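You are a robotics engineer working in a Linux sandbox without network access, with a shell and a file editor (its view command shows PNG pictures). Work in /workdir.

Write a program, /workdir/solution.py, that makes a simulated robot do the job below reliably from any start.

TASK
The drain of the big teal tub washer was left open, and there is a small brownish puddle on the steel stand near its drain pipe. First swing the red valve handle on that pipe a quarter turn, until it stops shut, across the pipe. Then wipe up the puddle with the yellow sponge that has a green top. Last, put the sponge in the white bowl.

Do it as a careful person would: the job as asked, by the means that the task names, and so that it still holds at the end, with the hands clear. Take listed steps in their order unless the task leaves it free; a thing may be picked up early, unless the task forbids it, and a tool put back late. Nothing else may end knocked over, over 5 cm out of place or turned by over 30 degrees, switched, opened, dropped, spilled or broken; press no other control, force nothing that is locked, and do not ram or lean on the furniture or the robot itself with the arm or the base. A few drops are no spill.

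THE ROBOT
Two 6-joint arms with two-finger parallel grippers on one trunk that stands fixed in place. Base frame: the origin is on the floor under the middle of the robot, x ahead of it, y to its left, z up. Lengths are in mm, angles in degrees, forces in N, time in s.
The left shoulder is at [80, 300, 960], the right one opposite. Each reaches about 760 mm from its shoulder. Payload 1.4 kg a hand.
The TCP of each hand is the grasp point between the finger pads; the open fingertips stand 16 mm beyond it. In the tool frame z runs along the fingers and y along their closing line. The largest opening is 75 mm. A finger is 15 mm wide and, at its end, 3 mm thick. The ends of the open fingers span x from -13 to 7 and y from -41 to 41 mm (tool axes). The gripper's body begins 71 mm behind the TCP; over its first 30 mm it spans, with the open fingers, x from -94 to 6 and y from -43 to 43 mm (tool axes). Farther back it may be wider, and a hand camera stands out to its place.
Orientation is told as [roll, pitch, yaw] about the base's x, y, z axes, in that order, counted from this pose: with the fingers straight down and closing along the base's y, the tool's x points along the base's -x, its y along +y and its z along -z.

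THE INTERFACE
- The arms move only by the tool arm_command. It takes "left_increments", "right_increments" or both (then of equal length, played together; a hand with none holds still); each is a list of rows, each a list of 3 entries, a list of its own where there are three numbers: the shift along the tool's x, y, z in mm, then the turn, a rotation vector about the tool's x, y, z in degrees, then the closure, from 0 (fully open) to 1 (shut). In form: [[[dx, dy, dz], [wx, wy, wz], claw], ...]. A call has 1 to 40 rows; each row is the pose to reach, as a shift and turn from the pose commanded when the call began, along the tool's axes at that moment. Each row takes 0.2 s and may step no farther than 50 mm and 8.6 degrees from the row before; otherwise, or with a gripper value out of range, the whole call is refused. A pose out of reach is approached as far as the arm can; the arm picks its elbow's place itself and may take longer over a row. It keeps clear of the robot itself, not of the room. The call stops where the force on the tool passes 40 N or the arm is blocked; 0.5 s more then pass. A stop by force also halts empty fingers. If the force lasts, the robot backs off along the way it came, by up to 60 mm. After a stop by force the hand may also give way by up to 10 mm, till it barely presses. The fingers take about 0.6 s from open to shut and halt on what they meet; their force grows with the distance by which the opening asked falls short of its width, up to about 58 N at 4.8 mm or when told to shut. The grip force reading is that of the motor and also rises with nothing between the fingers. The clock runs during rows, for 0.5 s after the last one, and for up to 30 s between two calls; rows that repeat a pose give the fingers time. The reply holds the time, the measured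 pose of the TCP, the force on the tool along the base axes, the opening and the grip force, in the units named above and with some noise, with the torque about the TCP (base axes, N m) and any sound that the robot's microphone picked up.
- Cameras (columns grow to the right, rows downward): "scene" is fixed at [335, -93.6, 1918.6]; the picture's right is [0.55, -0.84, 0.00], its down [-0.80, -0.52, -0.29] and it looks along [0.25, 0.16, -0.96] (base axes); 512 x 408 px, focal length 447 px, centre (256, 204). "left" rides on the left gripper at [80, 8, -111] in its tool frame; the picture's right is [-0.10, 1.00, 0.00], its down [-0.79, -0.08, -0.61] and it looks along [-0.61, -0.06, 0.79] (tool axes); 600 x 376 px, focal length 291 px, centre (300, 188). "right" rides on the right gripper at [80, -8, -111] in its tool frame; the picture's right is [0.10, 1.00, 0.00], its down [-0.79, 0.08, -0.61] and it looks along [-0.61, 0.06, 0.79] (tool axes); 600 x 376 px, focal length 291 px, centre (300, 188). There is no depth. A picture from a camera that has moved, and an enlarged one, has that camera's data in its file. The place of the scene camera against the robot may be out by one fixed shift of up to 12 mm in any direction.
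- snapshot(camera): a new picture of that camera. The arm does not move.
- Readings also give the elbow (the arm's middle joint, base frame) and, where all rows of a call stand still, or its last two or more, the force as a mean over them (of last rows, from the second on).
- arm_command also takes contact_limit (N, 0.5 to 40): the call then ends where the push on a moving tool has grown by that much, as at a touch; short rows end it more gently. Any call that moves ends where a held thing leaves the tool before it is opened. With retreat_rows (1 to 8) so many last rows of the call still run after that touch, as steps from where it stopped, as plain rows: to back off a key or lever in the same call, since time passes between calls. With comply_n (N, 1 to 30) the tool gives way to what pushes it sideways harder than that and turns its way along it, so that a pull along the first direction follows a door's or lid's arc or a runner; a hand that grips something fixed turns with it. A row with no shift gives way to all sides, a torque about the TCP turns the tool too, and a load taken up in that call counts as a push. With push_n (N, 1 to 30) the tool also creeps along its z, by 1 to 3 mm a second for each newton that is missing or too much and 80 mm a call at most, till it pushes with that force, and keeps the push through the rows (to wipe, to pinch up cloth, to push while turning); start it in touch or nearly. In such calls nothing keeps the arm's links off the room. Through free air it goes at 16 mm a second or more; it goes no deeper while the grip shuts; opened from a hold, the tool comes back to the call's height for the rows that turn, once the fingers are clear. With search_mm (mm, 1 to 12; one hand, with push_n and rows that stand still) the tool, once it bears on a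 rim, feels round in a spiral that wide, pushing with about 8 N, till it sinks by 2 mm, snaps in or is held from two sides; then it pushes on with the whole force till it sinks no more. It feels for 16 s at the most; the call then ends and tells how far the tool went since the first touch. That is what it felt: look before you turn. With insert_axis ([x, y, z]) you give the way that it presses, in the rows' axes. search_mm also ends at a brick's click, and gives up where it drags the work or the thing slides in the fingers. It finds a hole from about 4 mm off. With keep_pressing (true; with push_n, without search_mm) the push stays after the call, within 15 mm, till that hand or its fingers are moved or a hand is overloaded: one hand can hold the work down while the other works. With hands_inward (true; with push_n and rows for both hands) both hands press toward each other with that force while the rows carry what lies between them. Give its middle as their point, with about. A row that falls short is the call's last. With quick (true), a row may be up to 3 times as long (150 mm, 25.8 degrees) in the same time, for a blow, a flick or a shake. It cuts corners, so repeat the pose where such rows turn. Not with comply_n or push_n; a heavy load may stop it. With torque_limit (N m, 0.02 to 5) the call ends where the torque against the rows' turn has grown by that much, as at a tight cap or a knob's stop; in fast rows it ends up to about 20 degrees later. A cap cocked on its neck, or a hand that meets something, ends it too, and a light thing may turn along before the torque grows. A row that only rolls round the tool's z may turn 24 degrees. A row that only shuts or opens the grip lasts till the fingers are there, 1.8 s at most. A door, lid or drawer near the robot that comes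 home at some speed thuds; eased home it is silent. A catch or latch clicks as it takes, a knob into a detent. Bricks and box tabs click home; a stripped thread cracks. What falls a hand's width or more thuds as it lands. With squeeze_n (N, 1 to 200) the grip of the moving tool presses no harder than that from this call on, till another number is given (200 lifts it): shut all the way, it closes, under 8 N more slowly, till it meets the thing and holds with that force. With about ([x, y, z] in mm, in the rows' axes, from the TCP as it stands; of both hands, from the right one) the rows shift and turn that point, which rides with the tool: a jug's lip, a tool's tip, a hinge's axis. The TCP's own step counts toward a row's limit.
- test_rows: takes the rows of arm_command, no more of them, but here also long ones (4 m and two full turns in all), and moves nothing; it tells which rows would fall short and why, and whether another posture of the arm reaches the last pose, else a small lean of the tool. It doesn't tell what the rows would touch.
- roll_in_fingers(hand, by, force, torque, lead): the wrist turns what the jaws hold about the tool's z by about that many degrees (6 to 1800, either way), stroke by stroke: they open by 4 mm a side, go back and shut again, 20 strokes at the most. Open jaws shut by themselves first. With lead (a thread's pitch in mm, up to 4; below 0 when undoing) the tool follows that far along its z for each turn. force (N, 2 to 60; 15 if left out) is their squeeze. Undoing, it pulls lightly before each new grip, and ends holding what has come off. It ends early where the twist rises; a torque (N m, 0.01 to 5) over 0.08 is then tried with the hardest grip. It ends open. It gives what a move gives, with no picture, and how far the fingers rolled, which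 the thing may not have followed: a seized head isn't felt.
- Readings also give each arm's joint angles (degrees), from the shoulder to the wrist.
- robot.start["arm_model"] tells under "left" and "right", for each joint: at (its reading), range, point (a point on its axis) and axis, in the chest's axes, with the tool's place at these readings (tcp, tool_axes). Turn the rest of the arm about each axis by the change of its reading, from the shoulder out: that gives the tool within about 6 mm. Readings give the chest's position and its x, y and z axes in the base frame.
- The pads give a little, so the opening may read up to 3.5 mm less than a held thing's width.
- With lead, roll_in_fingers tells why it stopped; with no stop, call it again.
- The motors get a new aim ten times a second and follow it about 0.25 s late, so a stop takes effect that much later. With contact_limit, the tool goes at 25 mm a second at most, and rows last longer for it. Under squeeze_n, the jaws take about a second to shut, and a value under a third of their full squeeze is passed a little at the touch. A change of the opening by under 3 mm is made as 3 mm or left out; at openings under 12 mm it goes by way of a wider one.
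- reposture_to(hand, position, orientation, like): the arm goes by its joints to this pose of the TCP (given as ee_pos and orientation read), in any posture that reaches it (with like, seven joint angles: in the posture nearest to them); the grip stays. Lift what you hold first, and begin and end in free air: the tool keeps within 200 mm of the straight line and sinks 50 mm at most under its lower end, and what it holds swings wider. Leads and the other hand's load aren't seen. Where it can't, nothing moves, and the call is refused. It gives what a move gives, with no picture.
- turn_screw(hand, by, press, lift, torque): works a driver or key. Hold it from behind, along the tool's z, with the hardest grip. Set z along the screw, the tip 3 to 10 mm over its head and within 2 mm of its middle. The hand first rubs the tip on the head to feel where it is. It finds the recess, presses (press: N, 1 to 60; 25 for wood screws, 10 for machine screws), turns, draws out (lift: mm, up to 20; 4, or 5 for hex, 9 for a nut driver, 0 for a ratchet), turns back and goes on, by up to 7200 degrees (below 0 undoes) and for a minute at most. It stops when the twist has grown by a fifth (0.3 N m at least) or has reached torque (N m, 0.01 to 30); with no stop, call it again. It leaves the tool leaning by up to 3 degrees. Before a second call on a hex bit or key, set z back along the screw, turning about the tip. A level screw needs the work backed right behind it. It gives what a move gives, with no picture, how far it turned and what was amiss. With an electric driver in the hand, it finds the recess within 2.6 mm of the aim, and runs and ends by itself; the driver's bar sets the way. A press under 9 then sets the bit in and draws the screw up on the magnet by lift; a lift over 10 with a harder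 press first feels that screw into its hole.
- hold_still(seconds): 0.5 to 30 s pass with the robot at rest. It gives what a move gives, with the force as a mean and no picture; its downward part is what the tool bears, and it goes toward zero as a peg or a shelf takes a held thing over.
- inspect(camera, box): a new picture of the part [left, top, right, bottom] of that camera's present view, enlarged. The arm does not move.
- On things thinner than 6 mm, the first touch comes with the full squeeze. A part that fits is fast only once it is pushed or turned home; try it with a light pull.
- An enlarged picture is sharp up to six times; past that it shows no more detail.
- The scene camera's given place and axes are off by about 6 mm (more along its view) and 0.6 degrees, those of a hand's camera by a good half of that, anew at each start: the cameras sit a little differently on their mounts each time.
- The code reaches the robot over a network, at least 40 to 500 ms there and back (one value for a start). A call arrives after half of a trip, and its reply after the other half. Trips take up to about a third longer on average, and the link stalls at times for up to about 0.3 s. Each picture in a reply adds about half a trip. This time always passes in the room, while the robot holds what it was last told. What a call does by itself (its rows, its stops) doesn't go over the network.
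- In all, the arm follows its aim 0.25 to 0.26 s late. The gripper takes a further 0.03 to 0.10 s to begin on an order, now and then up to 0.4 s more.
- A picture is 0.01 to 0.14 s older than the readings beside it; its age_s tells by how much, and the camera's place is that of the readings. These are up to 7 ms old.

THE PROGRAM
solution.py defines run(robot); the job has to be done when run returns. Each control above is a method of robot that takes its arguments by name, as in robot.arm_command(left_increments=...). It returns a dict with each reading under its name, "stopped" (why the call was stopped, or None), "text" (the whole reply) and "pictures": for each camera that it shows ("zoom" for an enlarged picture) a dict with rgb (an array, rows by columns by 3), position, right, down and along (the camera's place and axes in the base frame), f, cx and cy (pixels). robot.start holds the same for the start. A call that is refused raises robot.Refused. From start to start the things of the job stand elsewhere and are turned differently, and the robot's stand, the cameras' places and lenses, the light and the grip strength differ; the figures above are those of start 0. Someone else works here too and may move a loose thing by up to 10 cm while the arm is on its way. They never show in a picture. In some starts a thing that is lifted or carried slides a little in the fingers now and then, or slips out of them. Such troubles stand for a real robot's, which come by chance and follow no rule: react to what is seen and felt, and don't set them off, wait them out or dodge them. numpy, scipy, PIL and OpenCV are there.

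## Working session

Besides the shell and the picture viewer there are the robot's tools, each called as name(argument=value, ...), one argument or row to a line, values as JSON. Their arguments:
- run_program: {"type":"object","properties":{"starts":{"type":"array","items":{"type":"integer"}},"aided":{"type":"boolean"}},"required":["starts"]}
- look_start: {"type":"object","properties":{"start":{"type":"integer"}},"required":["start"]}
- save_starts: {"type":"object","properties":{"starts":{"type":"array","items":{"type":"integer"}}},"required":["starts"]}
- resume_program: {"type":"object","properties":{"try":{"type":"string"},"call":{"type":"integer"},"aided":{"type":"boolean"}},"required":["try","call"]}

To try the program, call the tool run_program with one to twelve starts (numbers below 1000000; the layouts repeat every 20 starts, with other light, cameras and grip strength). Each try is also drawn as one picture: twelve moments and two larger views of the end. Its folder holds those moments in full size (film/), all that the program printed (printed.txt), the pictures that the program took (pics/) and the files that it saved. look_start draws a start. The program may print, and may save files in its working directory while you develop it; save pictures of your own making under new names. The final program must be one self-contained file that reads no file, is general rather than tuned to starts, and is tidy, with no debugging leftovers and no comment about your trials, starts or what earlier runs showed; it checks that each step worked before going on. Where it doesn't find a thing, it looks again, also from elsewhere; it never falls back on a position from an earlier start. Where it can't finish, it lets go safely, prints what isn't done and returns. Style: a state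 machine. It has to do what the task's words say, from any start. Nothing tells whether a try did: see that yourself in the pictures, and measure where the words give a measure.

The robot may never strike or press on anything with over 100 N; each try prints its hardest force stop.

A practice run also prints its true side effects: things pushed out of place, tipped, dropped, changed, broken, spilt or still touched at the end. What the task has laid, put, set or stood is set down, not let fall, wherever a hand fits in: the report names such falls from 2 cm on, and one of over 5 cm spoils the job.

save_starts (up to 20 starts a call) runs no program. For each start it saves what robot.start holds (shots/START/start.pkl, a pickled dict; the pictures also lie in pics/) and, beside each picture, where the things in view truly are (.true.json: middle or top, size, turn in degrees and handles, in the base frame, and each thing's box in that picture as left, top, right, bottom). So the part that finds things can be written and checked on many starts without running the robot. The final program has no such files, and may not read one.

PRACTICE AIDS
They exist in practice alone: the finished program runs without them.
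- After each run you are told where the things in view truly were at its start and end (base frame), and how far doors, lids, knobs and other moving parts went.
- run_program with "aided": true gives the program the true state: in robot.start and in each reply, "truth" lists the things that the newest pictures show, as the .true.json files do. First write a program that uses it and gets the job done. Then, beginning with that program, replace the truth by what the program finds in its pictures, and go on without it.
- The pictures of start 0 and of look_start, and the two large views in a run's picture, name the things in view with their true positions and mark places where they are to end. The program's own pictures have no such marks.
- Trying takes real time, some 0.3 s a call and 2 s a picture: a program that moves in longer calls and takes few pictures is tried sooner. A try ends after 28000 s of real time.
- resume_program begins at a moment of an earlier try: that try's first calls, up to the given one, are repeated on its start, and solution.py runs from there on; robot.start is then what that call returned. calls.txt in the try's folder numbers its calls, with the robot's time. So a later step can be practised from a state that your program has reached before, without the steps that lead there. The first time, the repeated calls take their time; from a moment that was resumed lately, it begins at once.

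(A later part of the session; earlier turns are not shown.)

```bash
cd /workdir && cat src/4_arm.py src/5_plan.py
```

```text
# ---------------------------------------------------------------- moving an arm

def travel(side, path):
    """The tool's shifts and turns from each set of joint angles to the next."""
    tcp, axes = forward(side, path)
    return length(np.diff(tcp, axis=0)), length(to_rotvec(axes[1:] @ np.swapaxes(axes[:-1], 1, 2)))


def levers(side, q):
    """The TCP's shift for one degree of each joint."""
    return 100 * (forward(side, q + 0.01 * np.eye(6))[0] - forward(side, q)[0])


def between(start, end, count):
    """So many evenly spaced steps that lead from start to end."""
    return np.linspace(start, end, int(max(1, np.ceil(count))) + 1)[1:]


class Arm:
    """One arm. Its methods take and give true joint angles: the readings plus their estimated errors.

    The joints are springs with friction. So the aim that is sent leads the target by the friction,
    by the sag, and by the give under the force that the tool is to exert.
    """

    FRICTION = np.array([0.2, 0.88, 0.48, 0.38, 0.33, 0.32])
    SAG = np.array([0, 0, 0.38, -0.19, 0, 0])
    STIFFNESS = np.radians([80e3, 80e3, 80e3, 10e3, 10e3, 10e3])

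    def __init__(self, robot, side, belief):
        self.robot, self.side, self.belief = robot, side, belief
        self.claw = 0.0
        self.grasp = None
        self.read(robot.start)
        self.start_afresh(aim_known=False)

    def start_afresh(self, aim_known):
        self.aim, self.target, self.aim_known = self.read_q.copy(), self.read_q.copy(), aim_known
        self.lead, self.trim, self.push = np.zeros(6), np.zeros(6), np.zeros(3)

    def read(self, reply):
        sign, raw = SIDES[self.side], reply[self.side + "_joint angles"]
        self.read_q = np.array([-sign * raw[0], raw[1], raw[3], raw[4], -sign * (raw[5] - 90), -sign * raw[6]])
        self.opening = reply[self.side + "_grip_width"]
        self.reply = reply

    @property
    def q(self):
        return self.read_q + self.belief[self.side]

    @property
    def pose(self):
        return forward(self.side, self.q)

    @property
    def goal(self):
        """Where the arm was last told to be."""
        return self.target + self.belief[self.side]

    @property
    def load(self):
        return None if self.grasp is None else self.grasp.spheres

    def give(self, q, push):
        """By how much the joints yield when the tool exerts this force."""
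        return np.degrees(levers(self.side, q)) @ push / self.STIFFNESS

    def send(self, aims, **options):
        """Play joint-angle aims as rows; tells whether all of them ran."""
        aims = np.vstack([self.aim, aims])
        shifts, swings = travel(self.side, aims)
        aims = np.vstack([between(a, b, max(shift / 44, swing / 7.5))
                          for a, b, shift, swing in zip(aims, aims[1:], shifts, swings)])
        for first in range(0, len(aims), 40):
            tcp, axes = forward(self.side, self.aim)
            part = aims[first:first + 40]
            rows = [[((p - tcp) @ axes).tolist(), to_rotvec(axes.T @ r).tolist(), self.claw]
                    for p, r in zip(*forward(self.side, part))]
            self.read(self.robot.arm_command(**{self.side + "_increments": rows}, **options))
            self.aim = part[-1]
            if "left the tool" in (self.reply["stopped"] or ""):
                self.grasp = None
            if self.reply["stopped"] or "out of reach" in self.reply["text"]:
                self.start_afresh(aim_known=False)
                return False
        return True

    def follow(self, path, speed=120.0, push=(0, 0, 0), **options):
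        """Go through joint angles at this speed (mm/s) while the tool's force changes evenly to push."""
        self.renew_aim()
        targets = [self.target]
        for goal in np.atleast_2d(path) - self.belief[self.side]:
            shifts, swings = travel(self.side, np.linspace(targets[-1], goal, 21))
            targets += list(between(targets[-1], goal, max(100 * shifts.max() / speed, 240 * swings.max() / speed)))
        if speed > 60:
            targets[-1:] = [targets[-2] + share * (targets[-1] - targets[-2]) for share in (0.6, 0.9, 1)]
        targets += [targets[-1]] * int(length(push - self.push) / 2.5 + 2 - len(targets))
        aims = []
        for target, force in zip(targets[1:], between(self.push, push, len(targets) - 1)):
            self.lead = np.clip(self.lead + 8 * (target - self.target), -self.FRICTION, self.FRICTION)
            self.target, self.push = target, force
            aims.append(target + self.lead + self.trim - self.SAG + self.give(target, force))
        return self.send(np.clip(aims, JOINT_RANGE[:, 0] + 1, JOINT_RANGE[:, 1] - 1), **options)

    def settle(self, tolerance=1.8):
        """In free air, trim the aim until the readings put the tool where it should be.

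        Only the wrist's joints are used, since their friction hardly shows at the tool. Height counts most.
        """
        weights = np.array([1, 1, 2])
        for _ in range(3):
            miss = forward(self.side, self.target)[0] - forward(self.side, self.read_q)[0]
            lever, change = levers(self.side, self.read_q), np.zeros(6)
            change[3:5] = np.linalg.lstsq((weights * lever[3:5]).T, weights * miss, rcond=None)[0].clip(-2.5, 2.5)
            if length(change @ lever) < tolerance:
                return
            self.trim = self.trim + 0.85 * change
            self.lead = np.clip(self.lead + 8 * change, -self.FRICTION, self.FRICTION)
            self.follow(self.goal)

    def renew_aim(self):
        """After a stop the robot's own aim is not known: give it a new one where the arm is."""
        if not self.aim_known:
            self.start_afresh(aim_known=True)
            tcp, axes = forward(self.side, self.read_q)
            angles = Rotation.from_matrix(axes @ attitude(0, 0).T).as_euler("xyz", degrees=True)
            try:
                self.read(self.robot.reposture_to(hand=self.side, position=tcp.tolist(), orientation=angles.tolist(),
                                                  like=self.reply[self.side + "_joint angles"]))
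            except self.robot.Refused:
                self.aim_known = False

    def grip(self, opening, **options):
        self.renew_aim()
        self.claw = float(np.clip(1 - opening / WIDEST, 0, 1))
        self.send([self.aim] * 3, **options)

    def slide(self, shift, speed=50.0):
        self.renew_aim()
        return self.follow(shifted(self.side, self.goal, shift), speed)

    def picture(self):
        """A picture of the hand's camera, once the hand has come to rest, with the fingers and their load masked out."""
        self.read(self.robot.hold_still(seconds=0.5))
        view = View(self.robot.snapshot(camera=self.side)["pictures"][self.side], self.side)
        view.q, view.opening = self.read_q.copy(), self.opening
        camera = self.belief.camera(view, in_tool_frame=True)
        for sign in (1, -1):
            outer, inner, slanted = finger_edges(self.opening, sign)
            view.hide(camera.project(np.vstack([outer[:2], slanted[:2]])), 5)
            view.hide(camera.project(np.vstack([outer[1:], inner[1:], slanted[1:]])), 6)
        view.hide(camera.project(np.array([[7, y, z] for y in (-66, 66) for z in (-56, -90)])), 6)
        if self.grasp is not None:
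            view.hide(camera.project(self.load[:, :3]), 14)
        self.belief.loosen(self.side, Belief.JOINT_PLAY)
        return view

# ---------------------------------------------------------------- planning

FORK, FORK_RADIUS, FORK_OPENING = np.array([-1.0, 0.0, 1.0]), 29.0, 36.0
SPONGE_EDGE = polyline(SHAPES["yellow"][np.r_[:16, 0]] * [1, 1, 0], 14)


class Grasp:
    """How the sponge sits in a hand that took it by its long sides, so far behind its middle."""

    def __init__(self, tilt, behind, height):
        self.lying = attitude(0, tilt).T
        self.foot = self.lying @ [behind, 0, -height]
        points = np.vstack([SPONGE_EDGE, SPONGE_EDGE + SPONGE[2] * UP]) @ self.lying.T + self.foot
        self.spheres = np.c_[points, np.zeros(len(points))]
        self.width = None

    def carry(self, side, places, heading, pitch=0.0):
        """Joint angles, and reach to spare, that bring the middle of the sponge's foot to these places."""
        axes = turn(2, heading) @ turn(1, pitch) @ self.lying.T
        return inverse(side, places - axes @ self.foot, axes)


def cheapest(costs, extra_cost, count=150):
    """Index of the best candidate, once a costly extra term is added for the cheapest few; or None."""
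    best, lowest = None, np.inf
    for i in np.argsort(costs)[:count]:
        if costs[i] >= lowest:
            break
        total = costs[i] + extra_cost(i)
        if total < lowest:
            best, lowest = i, total
    return best


def shortfall(value, wanted, least):
    """A cost that grows as a value falls below what is wanted, and is infinite below the least."""
    return np.where(value < least, np.inf, np.maximum(wanted - value, 0))


def plan_route(room, arm, goal):
    """Waypoints from the arm's present goal to a new one, lifted as far as is needed to keep clear."""
    start = arm.goal
    lifts = [(start - first * SHOULDER, goal - second * SHOULDER)
             for first, second in sorted(zip(*grid(*[[0, 2, 4, 8, 14, 22, 32]] * 2)), key=sum)]
    routes = [[up, down, goal] for up, down in lifts]
    routes += [[up, np.r_[start[0], TUCKED], np.r_[goal[0], TUCKED], down, goal] for up, down in lifts]
    for route in routes:
        path = np.vstack([start] + [between(a, b, abs(b - a).max()) for a, b in zip([start] + route, route)])
        gaps = room.gaps(arm.side, path, arm.opening, arm.load).min(1)
        run = np.r_[0, np.cumsum(travel(arm.side, path)[0])]
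        needed = np.minimum(gaps[0] + 0.1 * run, gaps[-1] + 0.1 * (run[-1] - run)).clip(None, 22) - 2
        if (gaps >= needed).all() and (path[:, 1] > JOINT_RANGE[1, 0]).all():
            return route
    raise Trouble("there is no clear way for the arm")


def plan_look(room, arm, point, distance, swing, roll):
    """Joint angles that point the fingers at a place from this far, as steeply as they can; or None."""
    off, tilt, back = grid(np.arange(-40, 41, 10), np.arange(15, 66, 5), distance * np.array([1, 1.3, 1.7]))
    axes = attitude(bearing(point - arm_root(arm.side)) + swing + off, tilt, roll)
    q, spare = inverse(arm.side, point - back[:, None] * axes[..., 2], axes)
    costs = tilt + 0.5 * abs(off) + 30 * back / distance + shortfall(spare, 20, 8)
    best = cheapest(costs, lambda i: shortfall(room.gaps(arm.side, q[i], WIDEST).min(), 35, 18), 250)
    return None if best is None else q[best]


def plan_aside(room, arm, poses, camera, spots):
    """Of these joint angles, the earlier ones preferred, those that hide the fewest spots from a camera."""
    centres, radii = arm_spheres(arm.side, poses, arm.opening, arm.load)
    hidden = sum((rod_distance(centres, spot, camera.position, 25) < radii).any(-1) for spot in spots)
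    costs = 30 * hidden + abs(poses - poses[0]).sum(1)
    best = cheapest(costs, lambda i: 2 * shortfall(room.gaps(arm.side, poses[i], arm.opening, arm.load).min(), 22, 10))
    if best is None:
        raise Trouble("the arm has no room to step aside")
    return poses[best]


def plan_swing(room, arm):
    """Joint angles that fork the valve handle and carry it round, and the handle's angle at each.

    The fingers cannot stand upright this far out, so the hand both turns and rolls to keep the
    pads along the handle.
    """
    first, share = room.handle_angle, np.linspace(0, 1, 19)
    angles = first + share * (SHUT - 10 - first)
    start, end, tilt, rise, ahead = [values[:, None] for values in grid(
        np.arange(-40, 31, 10), np.arange(-70, 11, 10), np.arange(32, 77, 4), [-12, -6, 0], [0, 12, 22])]
    headings, tilts = start + share * (end - start), tilt + share * rise
    across = np.radians(headings - (first - ahead + share * (SHUT - 8 - first + ahead)))
    rolls = np.degrees(np.arctan2(np.sin(across), np.cos(across) * np.cos(np.radians(tilts))))
    axes = attitude(room.heading + headings, tilts, rolls)
    q, spare = inverse(arm.side, room.world(FORK_RADIUS * way(angles) + HANDLE_HEIGHT * UP) - axes @ FORK, axes)
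    costs = tilts.mean(1) + 0.2 * abs(rolls).mean(1) + 0.3 * ahead[:, 0] + 0.1 * abs(rolls[:, 0])

    def crowding(i):
        entering = room.gaps(arm.side, q[i, 0], FORK_OPENING, skip=["handle"]).min()
        return 3 * shortfall(min(entering, room.gaps(arm.side, q[i], 18, skip=["handle"]).min()), 7, 0)
    best = cheapest(costs + shortfall(spare.min(1), 14, 6), crowding, 300)
    if best is None:
        raise Trouble("the valve handle cannot be reached")
    return q[best], angles


def grasp_options(room, side, reach):
    """Tilt, distance behind the middle, height and cost of the ways to hold the sponge.

    The cheap ones can bring the sponge's middle as far from the arm's root as reach.
    """
    tilt, behind, height = grid(np.arange(24, 55, 2), np.arange(0, 29, 4), [21, 24])
    tilt += (height - 21) / 2
    farthest = arm_root(side) * [1, 1, 0] + np.c_[reach - behind, 0 * tilt, room.belief.top + height]
    spare = inverse(side, farthest, attitude(0, tilt))[1]
    return tilt, behind, height, 0.5 * abs(tilt - 42) + 0.5 * behind + (height - 21) + 1.5 * np.maximum(12 - spare, 0)


def plan_grasp(room, arm, reach, lenient):
    """Joint angles for taking the sponge where it lies, and the grasp; None if there is no good one."""
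    options = grasp_options(room, arm.side, reach)
    flip, skew, index = grid([0, 180], [-5, 0, 5], range(len(options[0])))
    tilt, behind, height, costs = [values[index.astype(int)] for values in options]
    headings = room.belief["sponge"][2] + flip
    q, spare = inverse(arm.side, room.belief.place("sponge") + height[:, None] * UP - behind[:, None] * way(headings),
                       attitude(headings + skew, tilt))
    costs = np.where(lenient or costs < costs.min() + 20, costs + abs(skew) + shortfall(spare, 14, 5), np.inf)

    def crowding(i):
        beside = room.gaps(arm.side, q[i], WIDEST, skip=["sponge", "stand"]).min()
        above = room.gaps(arm.side, q[i], WIDEST, skip=["sponge"]).min()
        return shortfall(beside, 12, 3 if lenient else 6) + shortfall(above, 5, 2.5)
    best = cheapest(costs, crowding, 600)
    return None if best is None else (q[best], Grasp(tilt[best], behind[best], height[best]))


def shift_goals(room, arm, reach):
    """Shifts and twists that would leave the sponge well placed for a grasp, and their costs."""
    middle, heading = room.belief.place("sponge"), room.belief["sponge"][2]
    x, y, twist = grid(np.arange(-140, 141, 20), np.arange(-140, 141, 20), np.arange(-60, 61, 15))
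    shift = np.c_[x, y, 0 * x]
    headings = bearing(middle + shift - arm_root(arm.side))
    headings += wrap(heading + twist - headings, 180)
    tilt, behind, height, costs = grasp_options(room, arm.side, reach)
    usual = np.where(tilt <= 52, costs, np.inf).argmin()
    q, spare = inverse(arm.side, middle + shift + height[usual] * UP - behind[usual] * way(headings),
                       attitude(headings, tilt[usual]))
    costs = 0.3 * length(shift) + 0.25 * abs(twist) + 1.5 * np.maximum(22 - spare, 0)
    costs += 0.15 * np.maximum(100 - length(middle + shift - room.belief.place("puddle")), 0)
    for i in np.flatnonzero(costs < costs.min() + 70):
        share = np.linspace(0, 1, 5)
        edges = (middle + share[:, None] * shift[i])[:, None] + SPONGE_EDGE @ turn(2, -heading - share * twist[i])
        passing = room.distances(edges + SPONGE[2] * UP, ["stand", "sponge"]).min(1)
        beside = room.gaps(arm.side, q[i], WIDEST, skip=["sponge", "stand"]).min()
        if passing.min() > min(10, passing[0] - 1) and room.on_stand(middle + shift[i], 45):
            yield costs[i] + 1.5 * max(22 - beside, 0), shift[i], twist[i]


def plan_shift(room, arm, reach):
    """Joint angles, and the opening, for pressing on the sponge's top and dragging it to a better place.

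    Two fingertips side by side can also twist it. Far out the hand has to lie so flat that it must
    roll its camera clear of the stand, and then only the lower finger presses.
    """
    middle, heading = room.belief.place("sponge", SPONGE[2]), room.belief["sponge"][2]
    out, share = bearing(middle - arm_root(arm.side)), np.linspace(0, 1, 6)
    swing, tilt, roll, back = [values[:, None] for values in grid(
        np.arange(-50, 51, 10), np.arange(36, 77, 4), [-45, 0, 45], [0, 14])]
    opening = np.where(roll == 0, 48.0, WIDEST)
    tip = [7, 0, 16] - np.sign(roll)[..., None] * [0, WIDEST / 2 + 2, 0]
    offset = -back * way(out + wrap(heading - out, 180))
    goals, best, lowest = sorted(shift_goals(room, arm, reach), key=lambda goal: goal[0]), None, np.inf
    for goal_cost, shift, twist in goals[:120]:
        if goal_cost >= lowest:
            break
        axes = attitude(out + swing + share * twist, tilt, roll)
        spots = middle + share[:, None] * shift + np.einsum("sij,nj->nsi", turn(2, share * twist), offset)
        q, spare = inverse(arm.side, spots - (axes @ tip[..., None])[..., 0], axes)
        costs = (0.3 * abs(tilt - 48) + 0.4 * back + np.where(roll == 0, 0, np.inf if twist else 15))[:, 0]
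        costs += shortfall(spare.min(1), 12, 6)

        def crowding(i):
            return 1.5 * shortfall(room.gaps(arm.side, q[i], opening[i, 0], skip=["sponge"]).min(), 16, 7)
        i = cheapest(costs, crowding, 40)
        if i is not None and goal_cost + costs[i] + crowding(i) < lowest:
            best, lowest = (q[i], opening[i, 0]), goal_cost + costs[i] + crowding(i)
    return best


def plan_wipe(room, arm, spill):
    """Joint angles for rubbing the sponge to and fro, lane by lane, over the points of a spill."""
    out = bearing(spill.mean(0) - arm_root(arm.side))
    flat = spill @ turn(2, out)
    middle, (long, wide, _) = (flat.min(0) + flat.max(0)) / 2, np.ptp(flat, axis=0)
    half, side = max(25, long / 2 - 8), max(6, wide / 2 - 8)
    lanes = np.linspace(-side, side, int(np.ceil(2 * side / 26)) + 1)
    along, across = np.array([(x, y) for y in lanes for x in (-half, half)] + [(-half, side)]).T
    swing, short = [values[:, None] for values in grid(np.arange(-40, 41, 10), np.arange(0, half + 50, 4))]
    along = along - short * np.where(along > 0, 1, 0.5)
    corners = middle + np.stack([along, across + 0 * along, 0 * along], -1)
    corners = np.concatenate([np.linspace(corners[:, :-1], corners[:, 1:], 4, False, axis=2).reshape(len(swing), -1, 3),
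                              corners[:, -1:]], 1)
    q, spare = arm.grasp.carry(arm.side, corners @ turn(2, -out), out + swing)
    costs = (0.3 * abs(swing) + short)[:, 0] + shortfall(spare.min(1), 10, 5)

    def crowding(i):
        return 3 * shortfall(room.gaps(arm.side, q[i, ::2], arm.opening, arm.load, ["stand"]).min(), 15, 3)
    best = cheapest(costs, crowding)
    if best is None:
        raise Trouble("the puddle cannot be reached")
    return q[best]


def plan_rest(room, arm):
    """Joint angles that stand the sponge on a free place close by."""
    tcp, axes = forward(arm.side, arm.goal)
    x, y, swing = grid(np.arange(-200, 201, 20), np.arange(-200, 201, 20), [-20, 0, 20])
    below = tcp + axes @ arm.grasp.foot
    places = np.c_[below[0] + x, below[1] + y, 0 * x + room.belief.top]
    q, spare = arm.grasp.carry(arm.side, places, bearing(places - arm_root(arm.side)) + swing)
    costs = np.where(room.on_stand(places, 60), 0.2 * np.hypot(x, y) + 0.2 * abs(swing) + shortfall(spare, 30, 8), np.inf)
    best = cheapest(costs, lambda i: 2 * shortfall(room.gaps(arm.side, q[i], WIDEST, arm.load, ["stand"]).min(), 25, 8), 600)
    if best is None:
        raise Trouble("there is no free place for the sponge")
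    return q[best]


def plan_release(room, arm):
    """Joint angles that hold the sponge as low as it can be over the middle of the bowl."""
    floor = room.belief.place("bowl")
    out = bearing(floor - arm_root(arm.side))
    swing, pitch, short, height = grid(np.arange(-45, 46, 15), np.arange(-18, 25, 3), [0, 5, 10, 15], np.arange(14, 50, 3))
    places = floor - short[:, None] * way(out) + height[:, None] * UP
    places -= (turn(2, out + swing) @ turn(1, pitch) @ UP - UP) * SPONGE[2] / 2
    q, spare = arm.grasp.carry(arm.side, places, out + swing, pitch)
    costs = height + 0.7 * short + 0.2 * abs(pitch) + 0.05 * abs(swing) + shortfall(spare, 10, 5)

    def crowding(i):
        hand = min(room.gaps(arm.side, q[i], opening, skip=["inside"]).min() for opening in (arm.opening, WIDEST))
        load = room.gaps(arm.side, q[i], arm.opening, arm.load, ["inside"]).min()
        return 2 * shortfall(hand, 6, 1) + 0.8 * shortfall(load, 0, -8)
    best = cheapest(costs, crowding, 1500)
    if best is None:
        raise Trouble("the bowl cannot be reached")
    return q[best]
```

```bash
cd /workdir && cat src/6_job.py; cat dev/hook.py; cat dev/b.sh
```

```text
# ---------------------------------------------------------------- the job

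State = enum.Enum("State", "CLEAR_VIEW FIND_VALVE SHUT_VALVE CHECK_VALVE FIND_PUDDLE FIND_SPONGE SHIFT_SPONGE "
                           "GRASP_SPONGE WIPE CHECK_STAND FIND_BOWL PUT_IN_BOWL CHECK_BOWL RECOVER DONE")


class Job:
    """The state machine. Each state is a method that returns the next state."""

    MOST_VISITS = 10
    SQUEEZE, WIPING_PUSH, DRAGGING_PUSH = 15, 4, 3

    def __init__(self, robot):
        self.robot, self.belief = robot, Belief()
        self.arms = {side: Arm(robot, side, self.belief) for side in SIDES}
        self.room = self.arm = self.overview = self.spill = None
        self.visits = collections.Counter()
        self.calibrated, self.fingers_fitted = set(), set()
        self.valve_shut = self.wiped = self.in_bowl = False

    def run(self):
        state = State.CLEAR_VIEW
        while state is not State.DONE and self.visits[state] < self.MOST_VISITS:
            self.visits[state] += 1
            try:
                state = getattr(self, state.name.lower())()
            except (Trouble, self.robot.Refused) as trouble:
                print(f"{state.name}: {trouble}")
                state = State.RECOVER
        if state is not State.DONE:
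            try:
                self.recover()
            except (Trouble, self.robot.Refused) as trouble:
                print(f"The arms stay where they are: {trouble}")
        steps = {"shutting the valve": self.valve_shut, "wiping up the puddle": self.wiped,
                 "putting the sponge in the bowl": self.in_bowl}
        left = [step for step, done in steps.items() if not done]
        print("Not done: " + ", ".join(left) if left else "All done.")

    # -------- looking

    def scene(self, around=None, span=200.0):
        """A picture of the scene camera, or of so many mm round a place, with the arms masked out."""
        if around is None:
            view = self.overview = View(self.robot.snapshot(camera="scene")["pictures"]["scene"], "scene")
        else:
            camera, size = self.belief.camera(self.overview), np.array(self.overview.hidden.shape[::-1])
            half = min(0.5, span / 2 * camera.focal / camera.depth(around) / size[1]) * size
            middle = np.clip(camera.project(around), half, size - half)
            box = [int(value) for value in np.r_[middle - half, middle + half]]
            view = View(self.robot.inspect(camera="scene", box=box)["pictures"]["zoom"], "scene", self.overview.gain)
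        camera = self.belief.camera(view)
        for arm in self.arms.values():
            centres, radii = arm_spheres(arm.side, arm.q, arm.opening, arm.load)
            for pixel, radius in zip(camera.project(centres), (radii + 10) * camera.focal / camera.depth(centres)):
                cv2.circle(view.hidden, (int(pixel[0]), int(pixel[1])), int(radius), 1, -1)
        return view

    def closer(self, view, point, span):
        """An enlarged picture of a place that the scene camera shows; a hand's picture serves as it is."""
        return self.scene(point, span) if view.source == "scene" else view

    def picture(self, arm):
        """A picture of a hand's camera, with the bowl masked out where it stands before the sponge."""
        view, belief = arm.picture(), self.belief
        if self.room is not None and self.room.bowl_stands:
            camera, foot = belief.camera(view), belief.place("bowl")
            bowl = foot + np.vstack([RIM + BOWL_HEIGHT * UP, 0.7 * RIM])
            bowl = bowl[camera.depth(bowl) > 10]
            if len(bowl) > 2 and length(foot - camera.position) < length(belief.place("sponge") - camera.position):
                view.hide(camera.project(bowl), 8)
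        return view

    def views(self):
        """Pictures to search in: the scene, the scene with the arms elsewhere, then the hands' cameras."""
        yield self.scene()
        free = [arm for arm in self.arms.values() if arm.grasp is None]
        for swivel in (-30, 70):
            for arm in free:
                self.move(arm, np.r_[swivel * SIDES[arm.side], TUCKED], 220)
            yield self.scene()
        for arm in free:
            for swivel in (45, 10, -25):
                self.move(arm, np.r_[swivel * SIDES[arm.side], LOOKOUT], 220)
                yield arm.picture()
            self.park(arm)

    def search(self, locate, name):
        if not any(locate(view) for view in self.views()):
            raise Trouble(f"the {name} is nowhere to be seen")

    def locate_valve(self, view):
        belief, found = self.belief, spot_valve(self.belief, view)
        if found is None:
            return False
        pivot, handle, pipe = found
        belief.restart("valve", [*pivot, handle])
        if not belief.observe(self.closer(view, belief.place("valve", HANDLE_HEIGHT), 180), "red"):
            return False
        self.room = Room(belief, pipe)
        return True

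    def locate_puddle(self, view):
        belief, room = self.belief, self.room
        spills = spot_spills(belief, room, view, 200)
        if spills:
            view = self.closer(view, spills[0].mean(0), 300)
            spills = spot_spills(belief, room, view, 200)
        if not spills:
            return False
        middle = spills[0].mean(0)
        belief.restart("puddle", middle[:2])
        belief.shapes["brown"], self.spill = (spills[0] - middle)[::8], np.vstack(spills) - middle
        return belief.observe(view, "brown")

    def locate_sponge(self, view):
        belief, room = self.belief, self.room
        for face in ("green", "yellow"):
            found = spot_sponge(belief, room, view, face)
            if found is not None:
                belief.restart_sponge(found, face)
                close = self.closer(view, belief.place("sponge", SPONGE[2]), 180)
                room.sponge_lies = True
                return any(belief.observe(each, *belief.sponge_colours) for each in (close, view))
        return False

    def locate_bowl(self, view):
        for candidate in bowl_candidates(self.belief, self.room, view):
            close = self.closer(view, candidate, 240)
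            centre = spot_bowl(self.belief, close, candidate)
            if centre is not None and self.belief.observe_bowl(close, centre):
                self.room.bowl_stands = True
                return True
        return False

    def study(self, arm, name, viewpoints):
        """Look at the valve or the sponge from some distances, swings and rolls; tells whether the last look fits."""
        belief, views, seen = self.belief, [], False
        puddle_intact = ("brown" in belief.shapes and not self.visits[State.WIPE]
                         and length(belief.place("sponge") - belief.place("puddle")) > 110)
        for viewpoint in viewpoints:
            goal = plan_look(self.room, arm, belief.place(name, HANDLE_HEIGHT if name == "valve" else 15), *viewpoint)
            if goal is None:
                continue
            self.move(arm, goal)
            views.append(self.picture(arm))
            seen = belief.observe(views[-1], "red")
            if puddle_intact:
                belief.observe(views[-1], "brown")
            if name == "sponge":
                seen = belief.observe(views[-1], *belief.sponge_colours)
        if views and arm.side not in self.fingers_fitted and belief.fit_fingers(views):
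            self.fingers_fitted.add(arm.side)
        return seen

    def calibrate(self, arm, viewpoints):
        """Find an arm's errors anew from how its camera shows the valve; tells whether that worked."""
        self.belief.restart(arm.side)
        self.calibrated.add(arm.side)
        return self.study(arm, "valve", viewpoints)

    def sponge_in_place(self, arm):
        """A last look at the sponge from just above it."""
        self.belief.loosen("sponge", [3, 3, 2])
        return self.belief.observe(self.picture(arm), *self.belief.sponge_colours)

    def bowl_in_place(self, arm):
        """A last look at the bowl from just above it."""
        rim = self.belief.place("bowl", BOWL_HEIGHT)
        found = [spot_bowl(self.belief, view, rim) for view in (arm.picture(), self.scene(rim, 240))]
        return any(centre is not None and length(centre - rim) < 10 for centre in found)

    # -------- moving

    def nearest_arm(self, *names):
        places = np.array([self.belief.place(name) for name in names])
        return self.arms[min(SIDES, key=lambda side: radius_of(places, side).max())]

    @property
    def reach(self):
        """How far out the sponge still has to be carried."""
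        bowl, puddle = [radius_of(self.belief.place(name), self.arm.side) for name in ("bowl", "puddle")]
        return max(bowl - 30, 0 if self.wiped else puddle + 8)

    def go(self, arm, path, speed, push=(0, 0, 0)):
        if not arm.follow(path, speed, push):
            raise Trouble(arm.reply["stopped"] or "the arm fell short of its goal")

    def move(self, arm, goal, speed=170.0):
        arm.renew_aim()
        arm.trim = np.zeros(6)
        self.go(arm, goal if self.room is None else plan_route(self.room, arm, goal), speed)

    def park(self, arm):
        """Fold an arm up where it hides nothing of the work place."""
        poses = np.array([np.r_[swivel * SIDES[arm.side], TUCKED] for swivel in (25, *range(-35, 100, 10))])
        goal = poses[0]
        if self.room is not None:
            spots = self.room.world(np.c_[tuple(grid([-120, -20, 80], np.arange(0, 561, 80), [0]))])
            goal = plan_aside(self.room, arm, poses, self.belief.camera(self.overview), spots)
        if abs(arm.goal - goal).max() > 5:
            self.move(arm, goal, 220)

    def step_aside(self, arm, place, radius):
        """Swing an arm out of the scene camera's line of sight to a place."""
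        arm.renew_aim()
        swivel, lift = grid([0, *range(-48, 49, 4)], [0, 2, 5, 9])
        poses = arm.goal + swivel[:, None] * SWIVEL - lift[:, None] * SHOULDER
        spots = np.vstack([place, place + radius * way(np.arange(0, 360, 45))])
        self.move(arm, plan_aside(self.room, arm, poses, self.belief.camera(self.overview), spots), 120)

    def check_hold(self):
        """Make sure that the sponge is still in the fingers, and well so."""
        arm = self.arm
        if arm.grasp is None or arm.opening < 2:
            arm.grasp = None
            raise Trouble("the sponge has slipped out")
        if arm.opening < 0.5 * arm.grasp.width and self.visits[State.GRASP_SPONGE] < 4:
            raise Trouble("the sponge has slid in the fingers")

    def release(self, arm, q):
        """Lower the sponge to these joint angles, let go of it and draw the hand back."""
        arm.settle()
        self.go(arm, q, 35)
        arm.grip(WIDEST)
        arm.grasp, arm.aim_known = None, False
        arm.slide(55 * UP - 12 * arm.pose[1][:, 2])

    # -------- the states

    def clear_view(self):
        for arm in self.arms.values():
            tcp, axes = arm.pose
            self.go(arm, inverse(arm.side, np.r_[tcp[:2], max(tcp[2], 975)], axes @ turn(1, -10))[0], 120)
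            self.park(arm)
        return State.FIND_VALVE

    def find_valve(self):
        """Find the valve, and the other things so as to keep clear of them."""
        self.search(self.locate_valve, "valve")
        for arm in self.arms.values():
            self.park(arm)
        view = self.scene()
        for locate in (self.locate_sponge, self.locate_bowl, self.locate_puddle):
            locate(view)
        self.arm = self.nearest_arm("valve")
        if not self.calibrate(self.arm, [(220, 20, -20), (150, -20, 20), (90, 0, 0)]):
            raise Trouble("the hand's camera does not show the valve handle")
        if abs(self.room.handle_angle) < 5:
            # A handle that stands fully open shows the pipe's heading better than the pipe does.
            self.room.heading += self.room.handle_angle
        return State.SHUT_VALVE

    def shut_valve(self):
        """Fork the handle, swing it round, and pull ever harder until it goes no farther."""
        arm, room, belief = self.arm, self.room, self.belief
        start = plan_swing(room, arm)[0][0]
        arm.grip(FORK_OPENING)
        self.move(arm, shifted(arm.side, start, 10 * UP - 24 * forward(arm.side, start)[1][:, 2]), 100)
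        if not belief.observe(self.picture(arm), "red"):
            raise Trouble("the valve handle is not before the fingers")
        path, angles = plan_swing(room, arm)
        start = path[0]
        self.move(arm, shifted(arm.side, start, 8 * UP - 20 * forward(arm.side, start)[1][:, 2]), 60)
        self.go(arm, start, 40)
        arm.settle()
        arm.grip(13)
        pulls = way(room.heading + np.maximum(angles, SHUT) - 90)
        for part in np.array_split(np.arange(len(path)), 4):
            self.go(arm, path[part], 45, 6 * pulls[part[-1]])
            if arm.opening < 13.7 and length(arm.pose[0] - forward(arm.side, arm.goal)[0]) > 14:
                raise Trouble("the fingers have missed the valve handle")
        reached = np.inf
        for force in range(9, 28, 3):
            tcp, axes = arm.pose
            before, reached = reached, bearing(room.local(tcp + axes @ FORK))
            at_stop = reached < SHUT - 22 or (reached < SHUT + 7 and before - reached < 1.2)
            if at_stop or not arm.follow(path[-1], push=force * pulls[-1]):
                break
        arm.follow(arm.q)
        arm.grip(FORK_OPENING)
        arm.aim_known = False
        arm.slide(6 * UP - 30 * arm.pose[1][:, 2])
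        arm.slide(25 * UP - 15 * arm.pose[1][:, 2], 80)
        arm.grip(WIDEST)
        belief["valve"][2] = room.heading + np.clip(reached, SHUT, 0)
        belief.loosen("valve", [0, 0, 25])
        return State.CHECK_VALVE

    def check_valve(self):
        if not self.study(self.arm, "valve", [(110, 0, 0)]):
            raise Trouble("the valve handle is not where it should be")
        self.valve_shut = self.room.handle_angle < SHUT + (2.5 if self.visits[State.SHUT_VALVE] < 2 else 4.5)
        return State.FIND_PUDDLE if self.valve_shut else State.SHUT_VALVE

    def find_puddle(self):
        self.park(self.arm)
        self.search(self.locate_puddle, "puddle")
        return State.FIND_SPONGE

    def find_sponge(self):
        self.park(self.arm)
        self.search(self.locate_bowl, "bowl")
        self.search(self.locate_sponge, "sponge")
        arm = self.arm = self.nearest_arm("sponge", "puddle", "bowl")
        if arm.side not in self.calibrated:
            self.calibrate(arm, [(280, 0, -20), (200, 10, 20)])
        if not self.study(arm, "sponge", [(210, -20, -20), (130, 15, 15)]):
            self.calibrated.discard(arm.side)
            return State.FIND_SPONGE
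        lenient = self.visits[State.SHIFT_SPONGE] >= 3
        return State.GRASP_SPONGE if plan_grasp(self.room, arm, self.reach, lenient) else State.SHIFT_SPONGE

    def shift_sponge(self):
        """Turn and drag a sponge that cannot be taken as it lies."""
        arm, plan = self.arm, plan_shift(self.room, self.arm, self.reach)
        if plan is None:
            return State.GRASP_SPONGE
        path, opening = plan
        planned = self.belief.place("sponge")
        arm.grip(opening)
        self.move(arm, shifted(arm.side, path[0], 25 * UP), 120)
        if self.sponge_in_place(arm) and length(self.belief.place("sponge") - planned) < 8:
            self.go(arm, path[0], 40)
            self.go(arm, path[0], 40, -self.DRAGGING_PUSH * UP)
            self.go(arm, path, 45, -self.DRAGGING_PUSH * UP)
            self.go(arm, arm.goal, 40)
            arm.slide(40 * UP)
        arm.grip(WIDEST)
        return State.FIND_SPONGE

    def grasp_sponge(self):
        arm, room, belief = self.arm, self.room, self.belief
        planned = np.full(3, np.inf)
        for _ in range(4):
            plan = plan_grasp(room, arm, self.reach, lenient=True)
            if plan is None:
                raise Trouble("the sponge cannot be taken where it lies")
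            q, grasp = plan
            if length(belief.place("sponge") - planned) < 6:
                break
            planned = belief.place("sponge")
            self.move(arm, shifted(arm.side, q, 45 * UP), 120)
            if not self.sponge_in_place(arm):
                return State.FIND_SPONGE
        self.move(arm, shifted(arm.side, q, 32 * UP), 60)
        arm.settle()
        self.go(arm, q, 40)
        if arm.pose[0][2] > forward(arm.side, q)[0][2] + 7:
            raise Trouble("a finger has landed on something")
        arm.settle()
        arm.grip(0, squeeze_n=self.SQUEEZE)
        if arm.opening < 8:
            raise Trouble("the fingers have missed the sponge")
        arm.grasp, grasp.width, room.sponge_lies = grasp, arm.opening, False
        arm.slide(22 * UP)
        self.check_hold()
        if self.wiped:
            return State.FIND_BOWL
        return State.CHECK_STAND if self.visits[State.WIPE] else State.WIPE

    def wipe(self):
        arm, push = self.arm, -self.WIPING_PUSH * UP
        path = plan_wipe(self.room, arm, self.belief.place("puddle") + self.spill)
        self.move(arm, shifted(arm.side, path[0], 18 * UP), 100)
        self.check_hold()
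        self.go(arm, path[0], 40)
        self.go(arm, path[0], 40, push)
        self.go(arm, path, 55, push)
        self.go(arm, arm.goal, 40)
        arm.slide(22 * UP)
        self.check_hold()
        return State.CHECK_STAND

    def check_stand(self):
        place = self.belief.place("puddle")
        self.step_aside(self.arm, place, 50)
        self.check_hold()
        spills = spot_spills(self.belief, self.room, self.scene(place, 260), 10)
        self.wiped = not spills
        if self.wiped or self.visits[State.WIPE] >= 6:
            return State.FIND_BOWL
        self.spill = np.vstack(spills) - place
        return State.WIPE

    def find_bowl(self):
        self.step_aside(self.arm, self.belief.place("bowl", BOWL_HEIGHT), BOWL_RIM)
        self.search(self.locate_bowl, "bowl")
        return State.PUT_IN_BOWL

    def put_in_bowl(self):
        arm, belief = self.arm, self.belief
        self.check_hold()
        q, rim = plan_release(self.room, arm), belief.place("bowl", BOWL_HEIGHT)
        lowest = arm_spheres(arm.side, q, arm.opening, arm.load)[0][:, 2].min()
        self.move(arm, shifted(arm.side, q, (rim[2] + 10 - lowest) * UP), 110)
        self.check_hold()
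        if not self.bowl_in_place(arm) and self.visits[State.PUT_IN_BOWL] < 3:
            return State.FIND_BOWL
        self.release(arm, q)
        return State.CHECK_BOWL

    def check_bowl(self):
        belief = self.belief
        self.park(self.arm)
        self.search(self.locate_bowl, "bowl")
        rim = belief.place("bowl", BOWL_HEIGHT)
        view = self.scene(rim, 240)
        outlines = view.patches("green", 60) + view.patches("yellow", 60)
        flats = [belief.camera(view).at_height(outline, rim[2]) for outline in outlines]
        inside = [flat for flat in flats if length(flat - rim).max() < BOWL_RIM + 6]
        self.in_bowl = sum(map(area_of, inside)) > 0.4 * SPONGE[0] * SPONGE[1]
        return State.DONE if self.in_bowl else State.FIND_SPONGE

    def recover(self):
        """Set the sponge down if it is held, draw the hand clear, and go on with the first step still open."""
        arm = self.arm
        if arm is not None and arm.grasp is not None:
            q = plan_rest(self.room, arm)
            self.move(arm, shifted(arm.side, q, 30 * UP), 100)
            self.release(arm, q)
        elif arm is not None:
            arm.grip(min(WIDEST, arm.opening + 20))
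            arm.slide(40 * UP - 20 * arm.pose[1][:, 2])
            arm.grip(WIDEST)
        for arm in self.arms.values():
            self.park(arm)
        if not self.valve_shut:
            return State.FIND_VALVE
        return State.FIND_SPONGE if self.visits[State.FIND_SPONGE] else State.FIND_PUDDLE


def run(robot):
    Job(robot).run()

# ================================================================ development hook
import builtins,pickle,json,time,re,traceback
np.set_printoptions(suppress=True,linewidth=220,precision=1)
_f=open('log.txt','w');_J=[None];_n=[0]
def log(*a): builtins.print(*a,file=_f,flush=True)
def thing(r,n):
    t=[x for x in r.get('truth',[]) if x['name']==n];return t[0] if t else None
def dump(B,view,tag,room=None,extra=()):
    o=cv2.resize(np.uint8(np.clip(view.rgb[:,:,::-1],0,255)),None,fx=2,fy=2,interpolation=cv2.INTER_CUBIC);cam=B.camera(view)
    def poly(P,c,closed=True): cv2.polylines(o,[np.int32((cam.project(np.array(P,float))+.5)*2*8)],closed,c,1,cv2.LINE_AA,3)
    for col in B.shapes:
        P=B.corners(col)
        if cam.depth(P).min()>20:
            if col=='brown':poly(P,(255,255,0))
            else:
                for h in np.split(P,2):poly(h,(255,255,0))
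    if room is not None and room.bowl_stands and cam.depth(B.place('bowl',56))>90: poly(B.place('bowl',56)+RIM,(255,0,255))
    for P in extra: poly(P,(0,0,255))
    cs,_=cv2.findContours(cv2.resize(view.hidden,None,fx=2,fy=2),cv2.RETR_LIST,cv2.CHAIN_APPROX_SIMPLE);cv2.drawContours(o,cs,-1,(0,160,255),1)
    cv2.imwrite('d%02d_%s.jpg'%(view.n,tag),o)
_pending=[]
def flush():
    while _pending:
        v=_pending.pop(0);J=_J[0];dump(J.belief,v,v.tag,J.room)
        w=View.__new__(View);d=dict(v.__dict__);d['rgb']=np.uint8(np.clip(v.rgb*v.gain,0,255));d['camera']=dict(v.camera.__dict__)
        pickle.dump((d,J.belief.x.copy(),J.room and J.room.heading),open('v%02d.pkl'%v.n,'wb'))
def _wrap(owner,name,after=None,before=None):
    f=owner[name] if isinstance(owner,dict) else getattr(owner,name)
    def g(*a,**k):
        if before:before(*a,**k)
        t=time.process_time();r=f(*a,**k);g.dt=time.process_time()-t
        if after:after(r,*a,**k)
        return r
    if isinstance(owner,dict):owner[name]=g
    else:setattr(owner,name,g)
    return g
_state=['']
def _view(v,*a,**k):
    _n[0]+=1;v.n=_n[0];v.tag=_state[0]+'_'+v.source;_pending.append(v);log('   pic',v.n,v.tag)
_wrap(Arm,'picture',_view);_wrap(Job,'scene',_view)
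_wrap(Job,'__init__',lambda r,self,robot:_J.__setitem__(0,self))
for _s in State:
    if hasattr(Job,_s.name.lower()):
        _wrap(Job,_s.name.lower(),lambda r,self:flush(),lambda self,_s=_s:(_state.__setitem__(0,_s.name.lower()),log('==',_s.name,'t',max(a.reply['t'] for a in self.arms.values()))))
def _obs(r,B,view,*c,**k):
    log('   obs',view.n,c[0],r,getattr(B,'last',None) and np.array(B.last),B[{'red':'valve','brown':'puddle'}.get(c[0],'sponge')],'top %.1f'%B.top);B.last=None
_wrap(Belief,'observe',_obs)
_data=[]
def _sent(r,a,aims,**k):
    _data.append((a.side,_state[0],r,a.aim.copy(),a.read_q.copy(),a.target.copy(),a.lead.copy(),a.trim.copy(),np.array(a.push),a.opening,a.grasp is not None))
    if a.reply['stopped'] or not r or re.search('sound|hear|thud|click',a.reply['text']):log('   !!',a.side,a.reply['stopped'],[l for l in a.reply['text'].split('\n') if re.search('reach|sound|hear|thud|click',l)])
    p,R=a.pose;J=_J[0];sp=thing(a.reply,'sponge');v=thing(a.reply,'washer drain valve');s=''
    if sp and 'valve' not in _state[0] and 'corners' in sp:
        c=np.array(sp['corners']);e=[c[1]-c[0],c[2]-c[1]];s='sp %s %.0f top %s'%(np.array(sp['centre']),wrap(bearing(max(e,key=length)),180),sp['top_z'])
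    if v and 'valve' in _state[0]:s='v %.1f'%v['now']+(' pos %.0f'%bearing(J.room.local(p+R@FORK)) if J.room else '')
    log('  ',a.side[0],'t%.0f'%a.reply['t'],p,'h%.0f t%.0f'%(bearing(R[:,2]),np.degrees(np.arccos(-R[2,2]))),'miss',p-forward(a.side,a.goal)[0],'F',np.round(a.reply[a.side+'_wrist_force']),'w%.1f/%.0f'%(a.opening,a.reply[a.side+'_finger_force']),s)
_wrap(Arm,'send',_sent,lambda *a,**k:flush() if _state[0] not in('find_valve','find_sponge','check_valve') else None)
for _p in [k for k in list(globals()) if k.startswith('plan_') and k not in('plan_route','plan_look','plan_aside')]:
    _wrap(globals(),_p,lambda r,*a,_p=_p,**k:log('  ',_p,'%.1fs'%globals()[_p].dt,None if r is None else (r[1].lying.T@r[1].foot,r[0]) if _p=='plan_grasp' else ''))
_sb=spot_bowl
def spot_bowl(B,v,a):
    spot_bowl.last=None;r=_sb(B,v,a);log('   bowl',v.n,r,'asked',a,spot_bowl.last);return r
_wrap(globals(),'spot_spills',lambda r,B,room,v,n:log('   spills',v.n,[(room.local(p.mean(0))[:2],round(area_of(p))) for p in r]))
_wrap(Job,'check_hold',None,lambda self:self.arm.picture() if _state[0] in('grasp_sponge',) else None)
_wrap(Job,'check_valve',lambda r,self:log('   handle %.1f'%self.room.handle_angle))
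def print(*a): builtins.print(*a);log('PRINT',*a)
_run=run
def run(robot):
    try:_run(robot)
    finally:flush();pickle.dump(_data,open('moves.pkl','wb'))
#!/bin/bash
cd /workdir; cat src/[1-6]*.py dev/hook.py ${1:+dev/$1.py} > solution.py; python -c "import ast;ast.parse(open('solution.py').read())"
```

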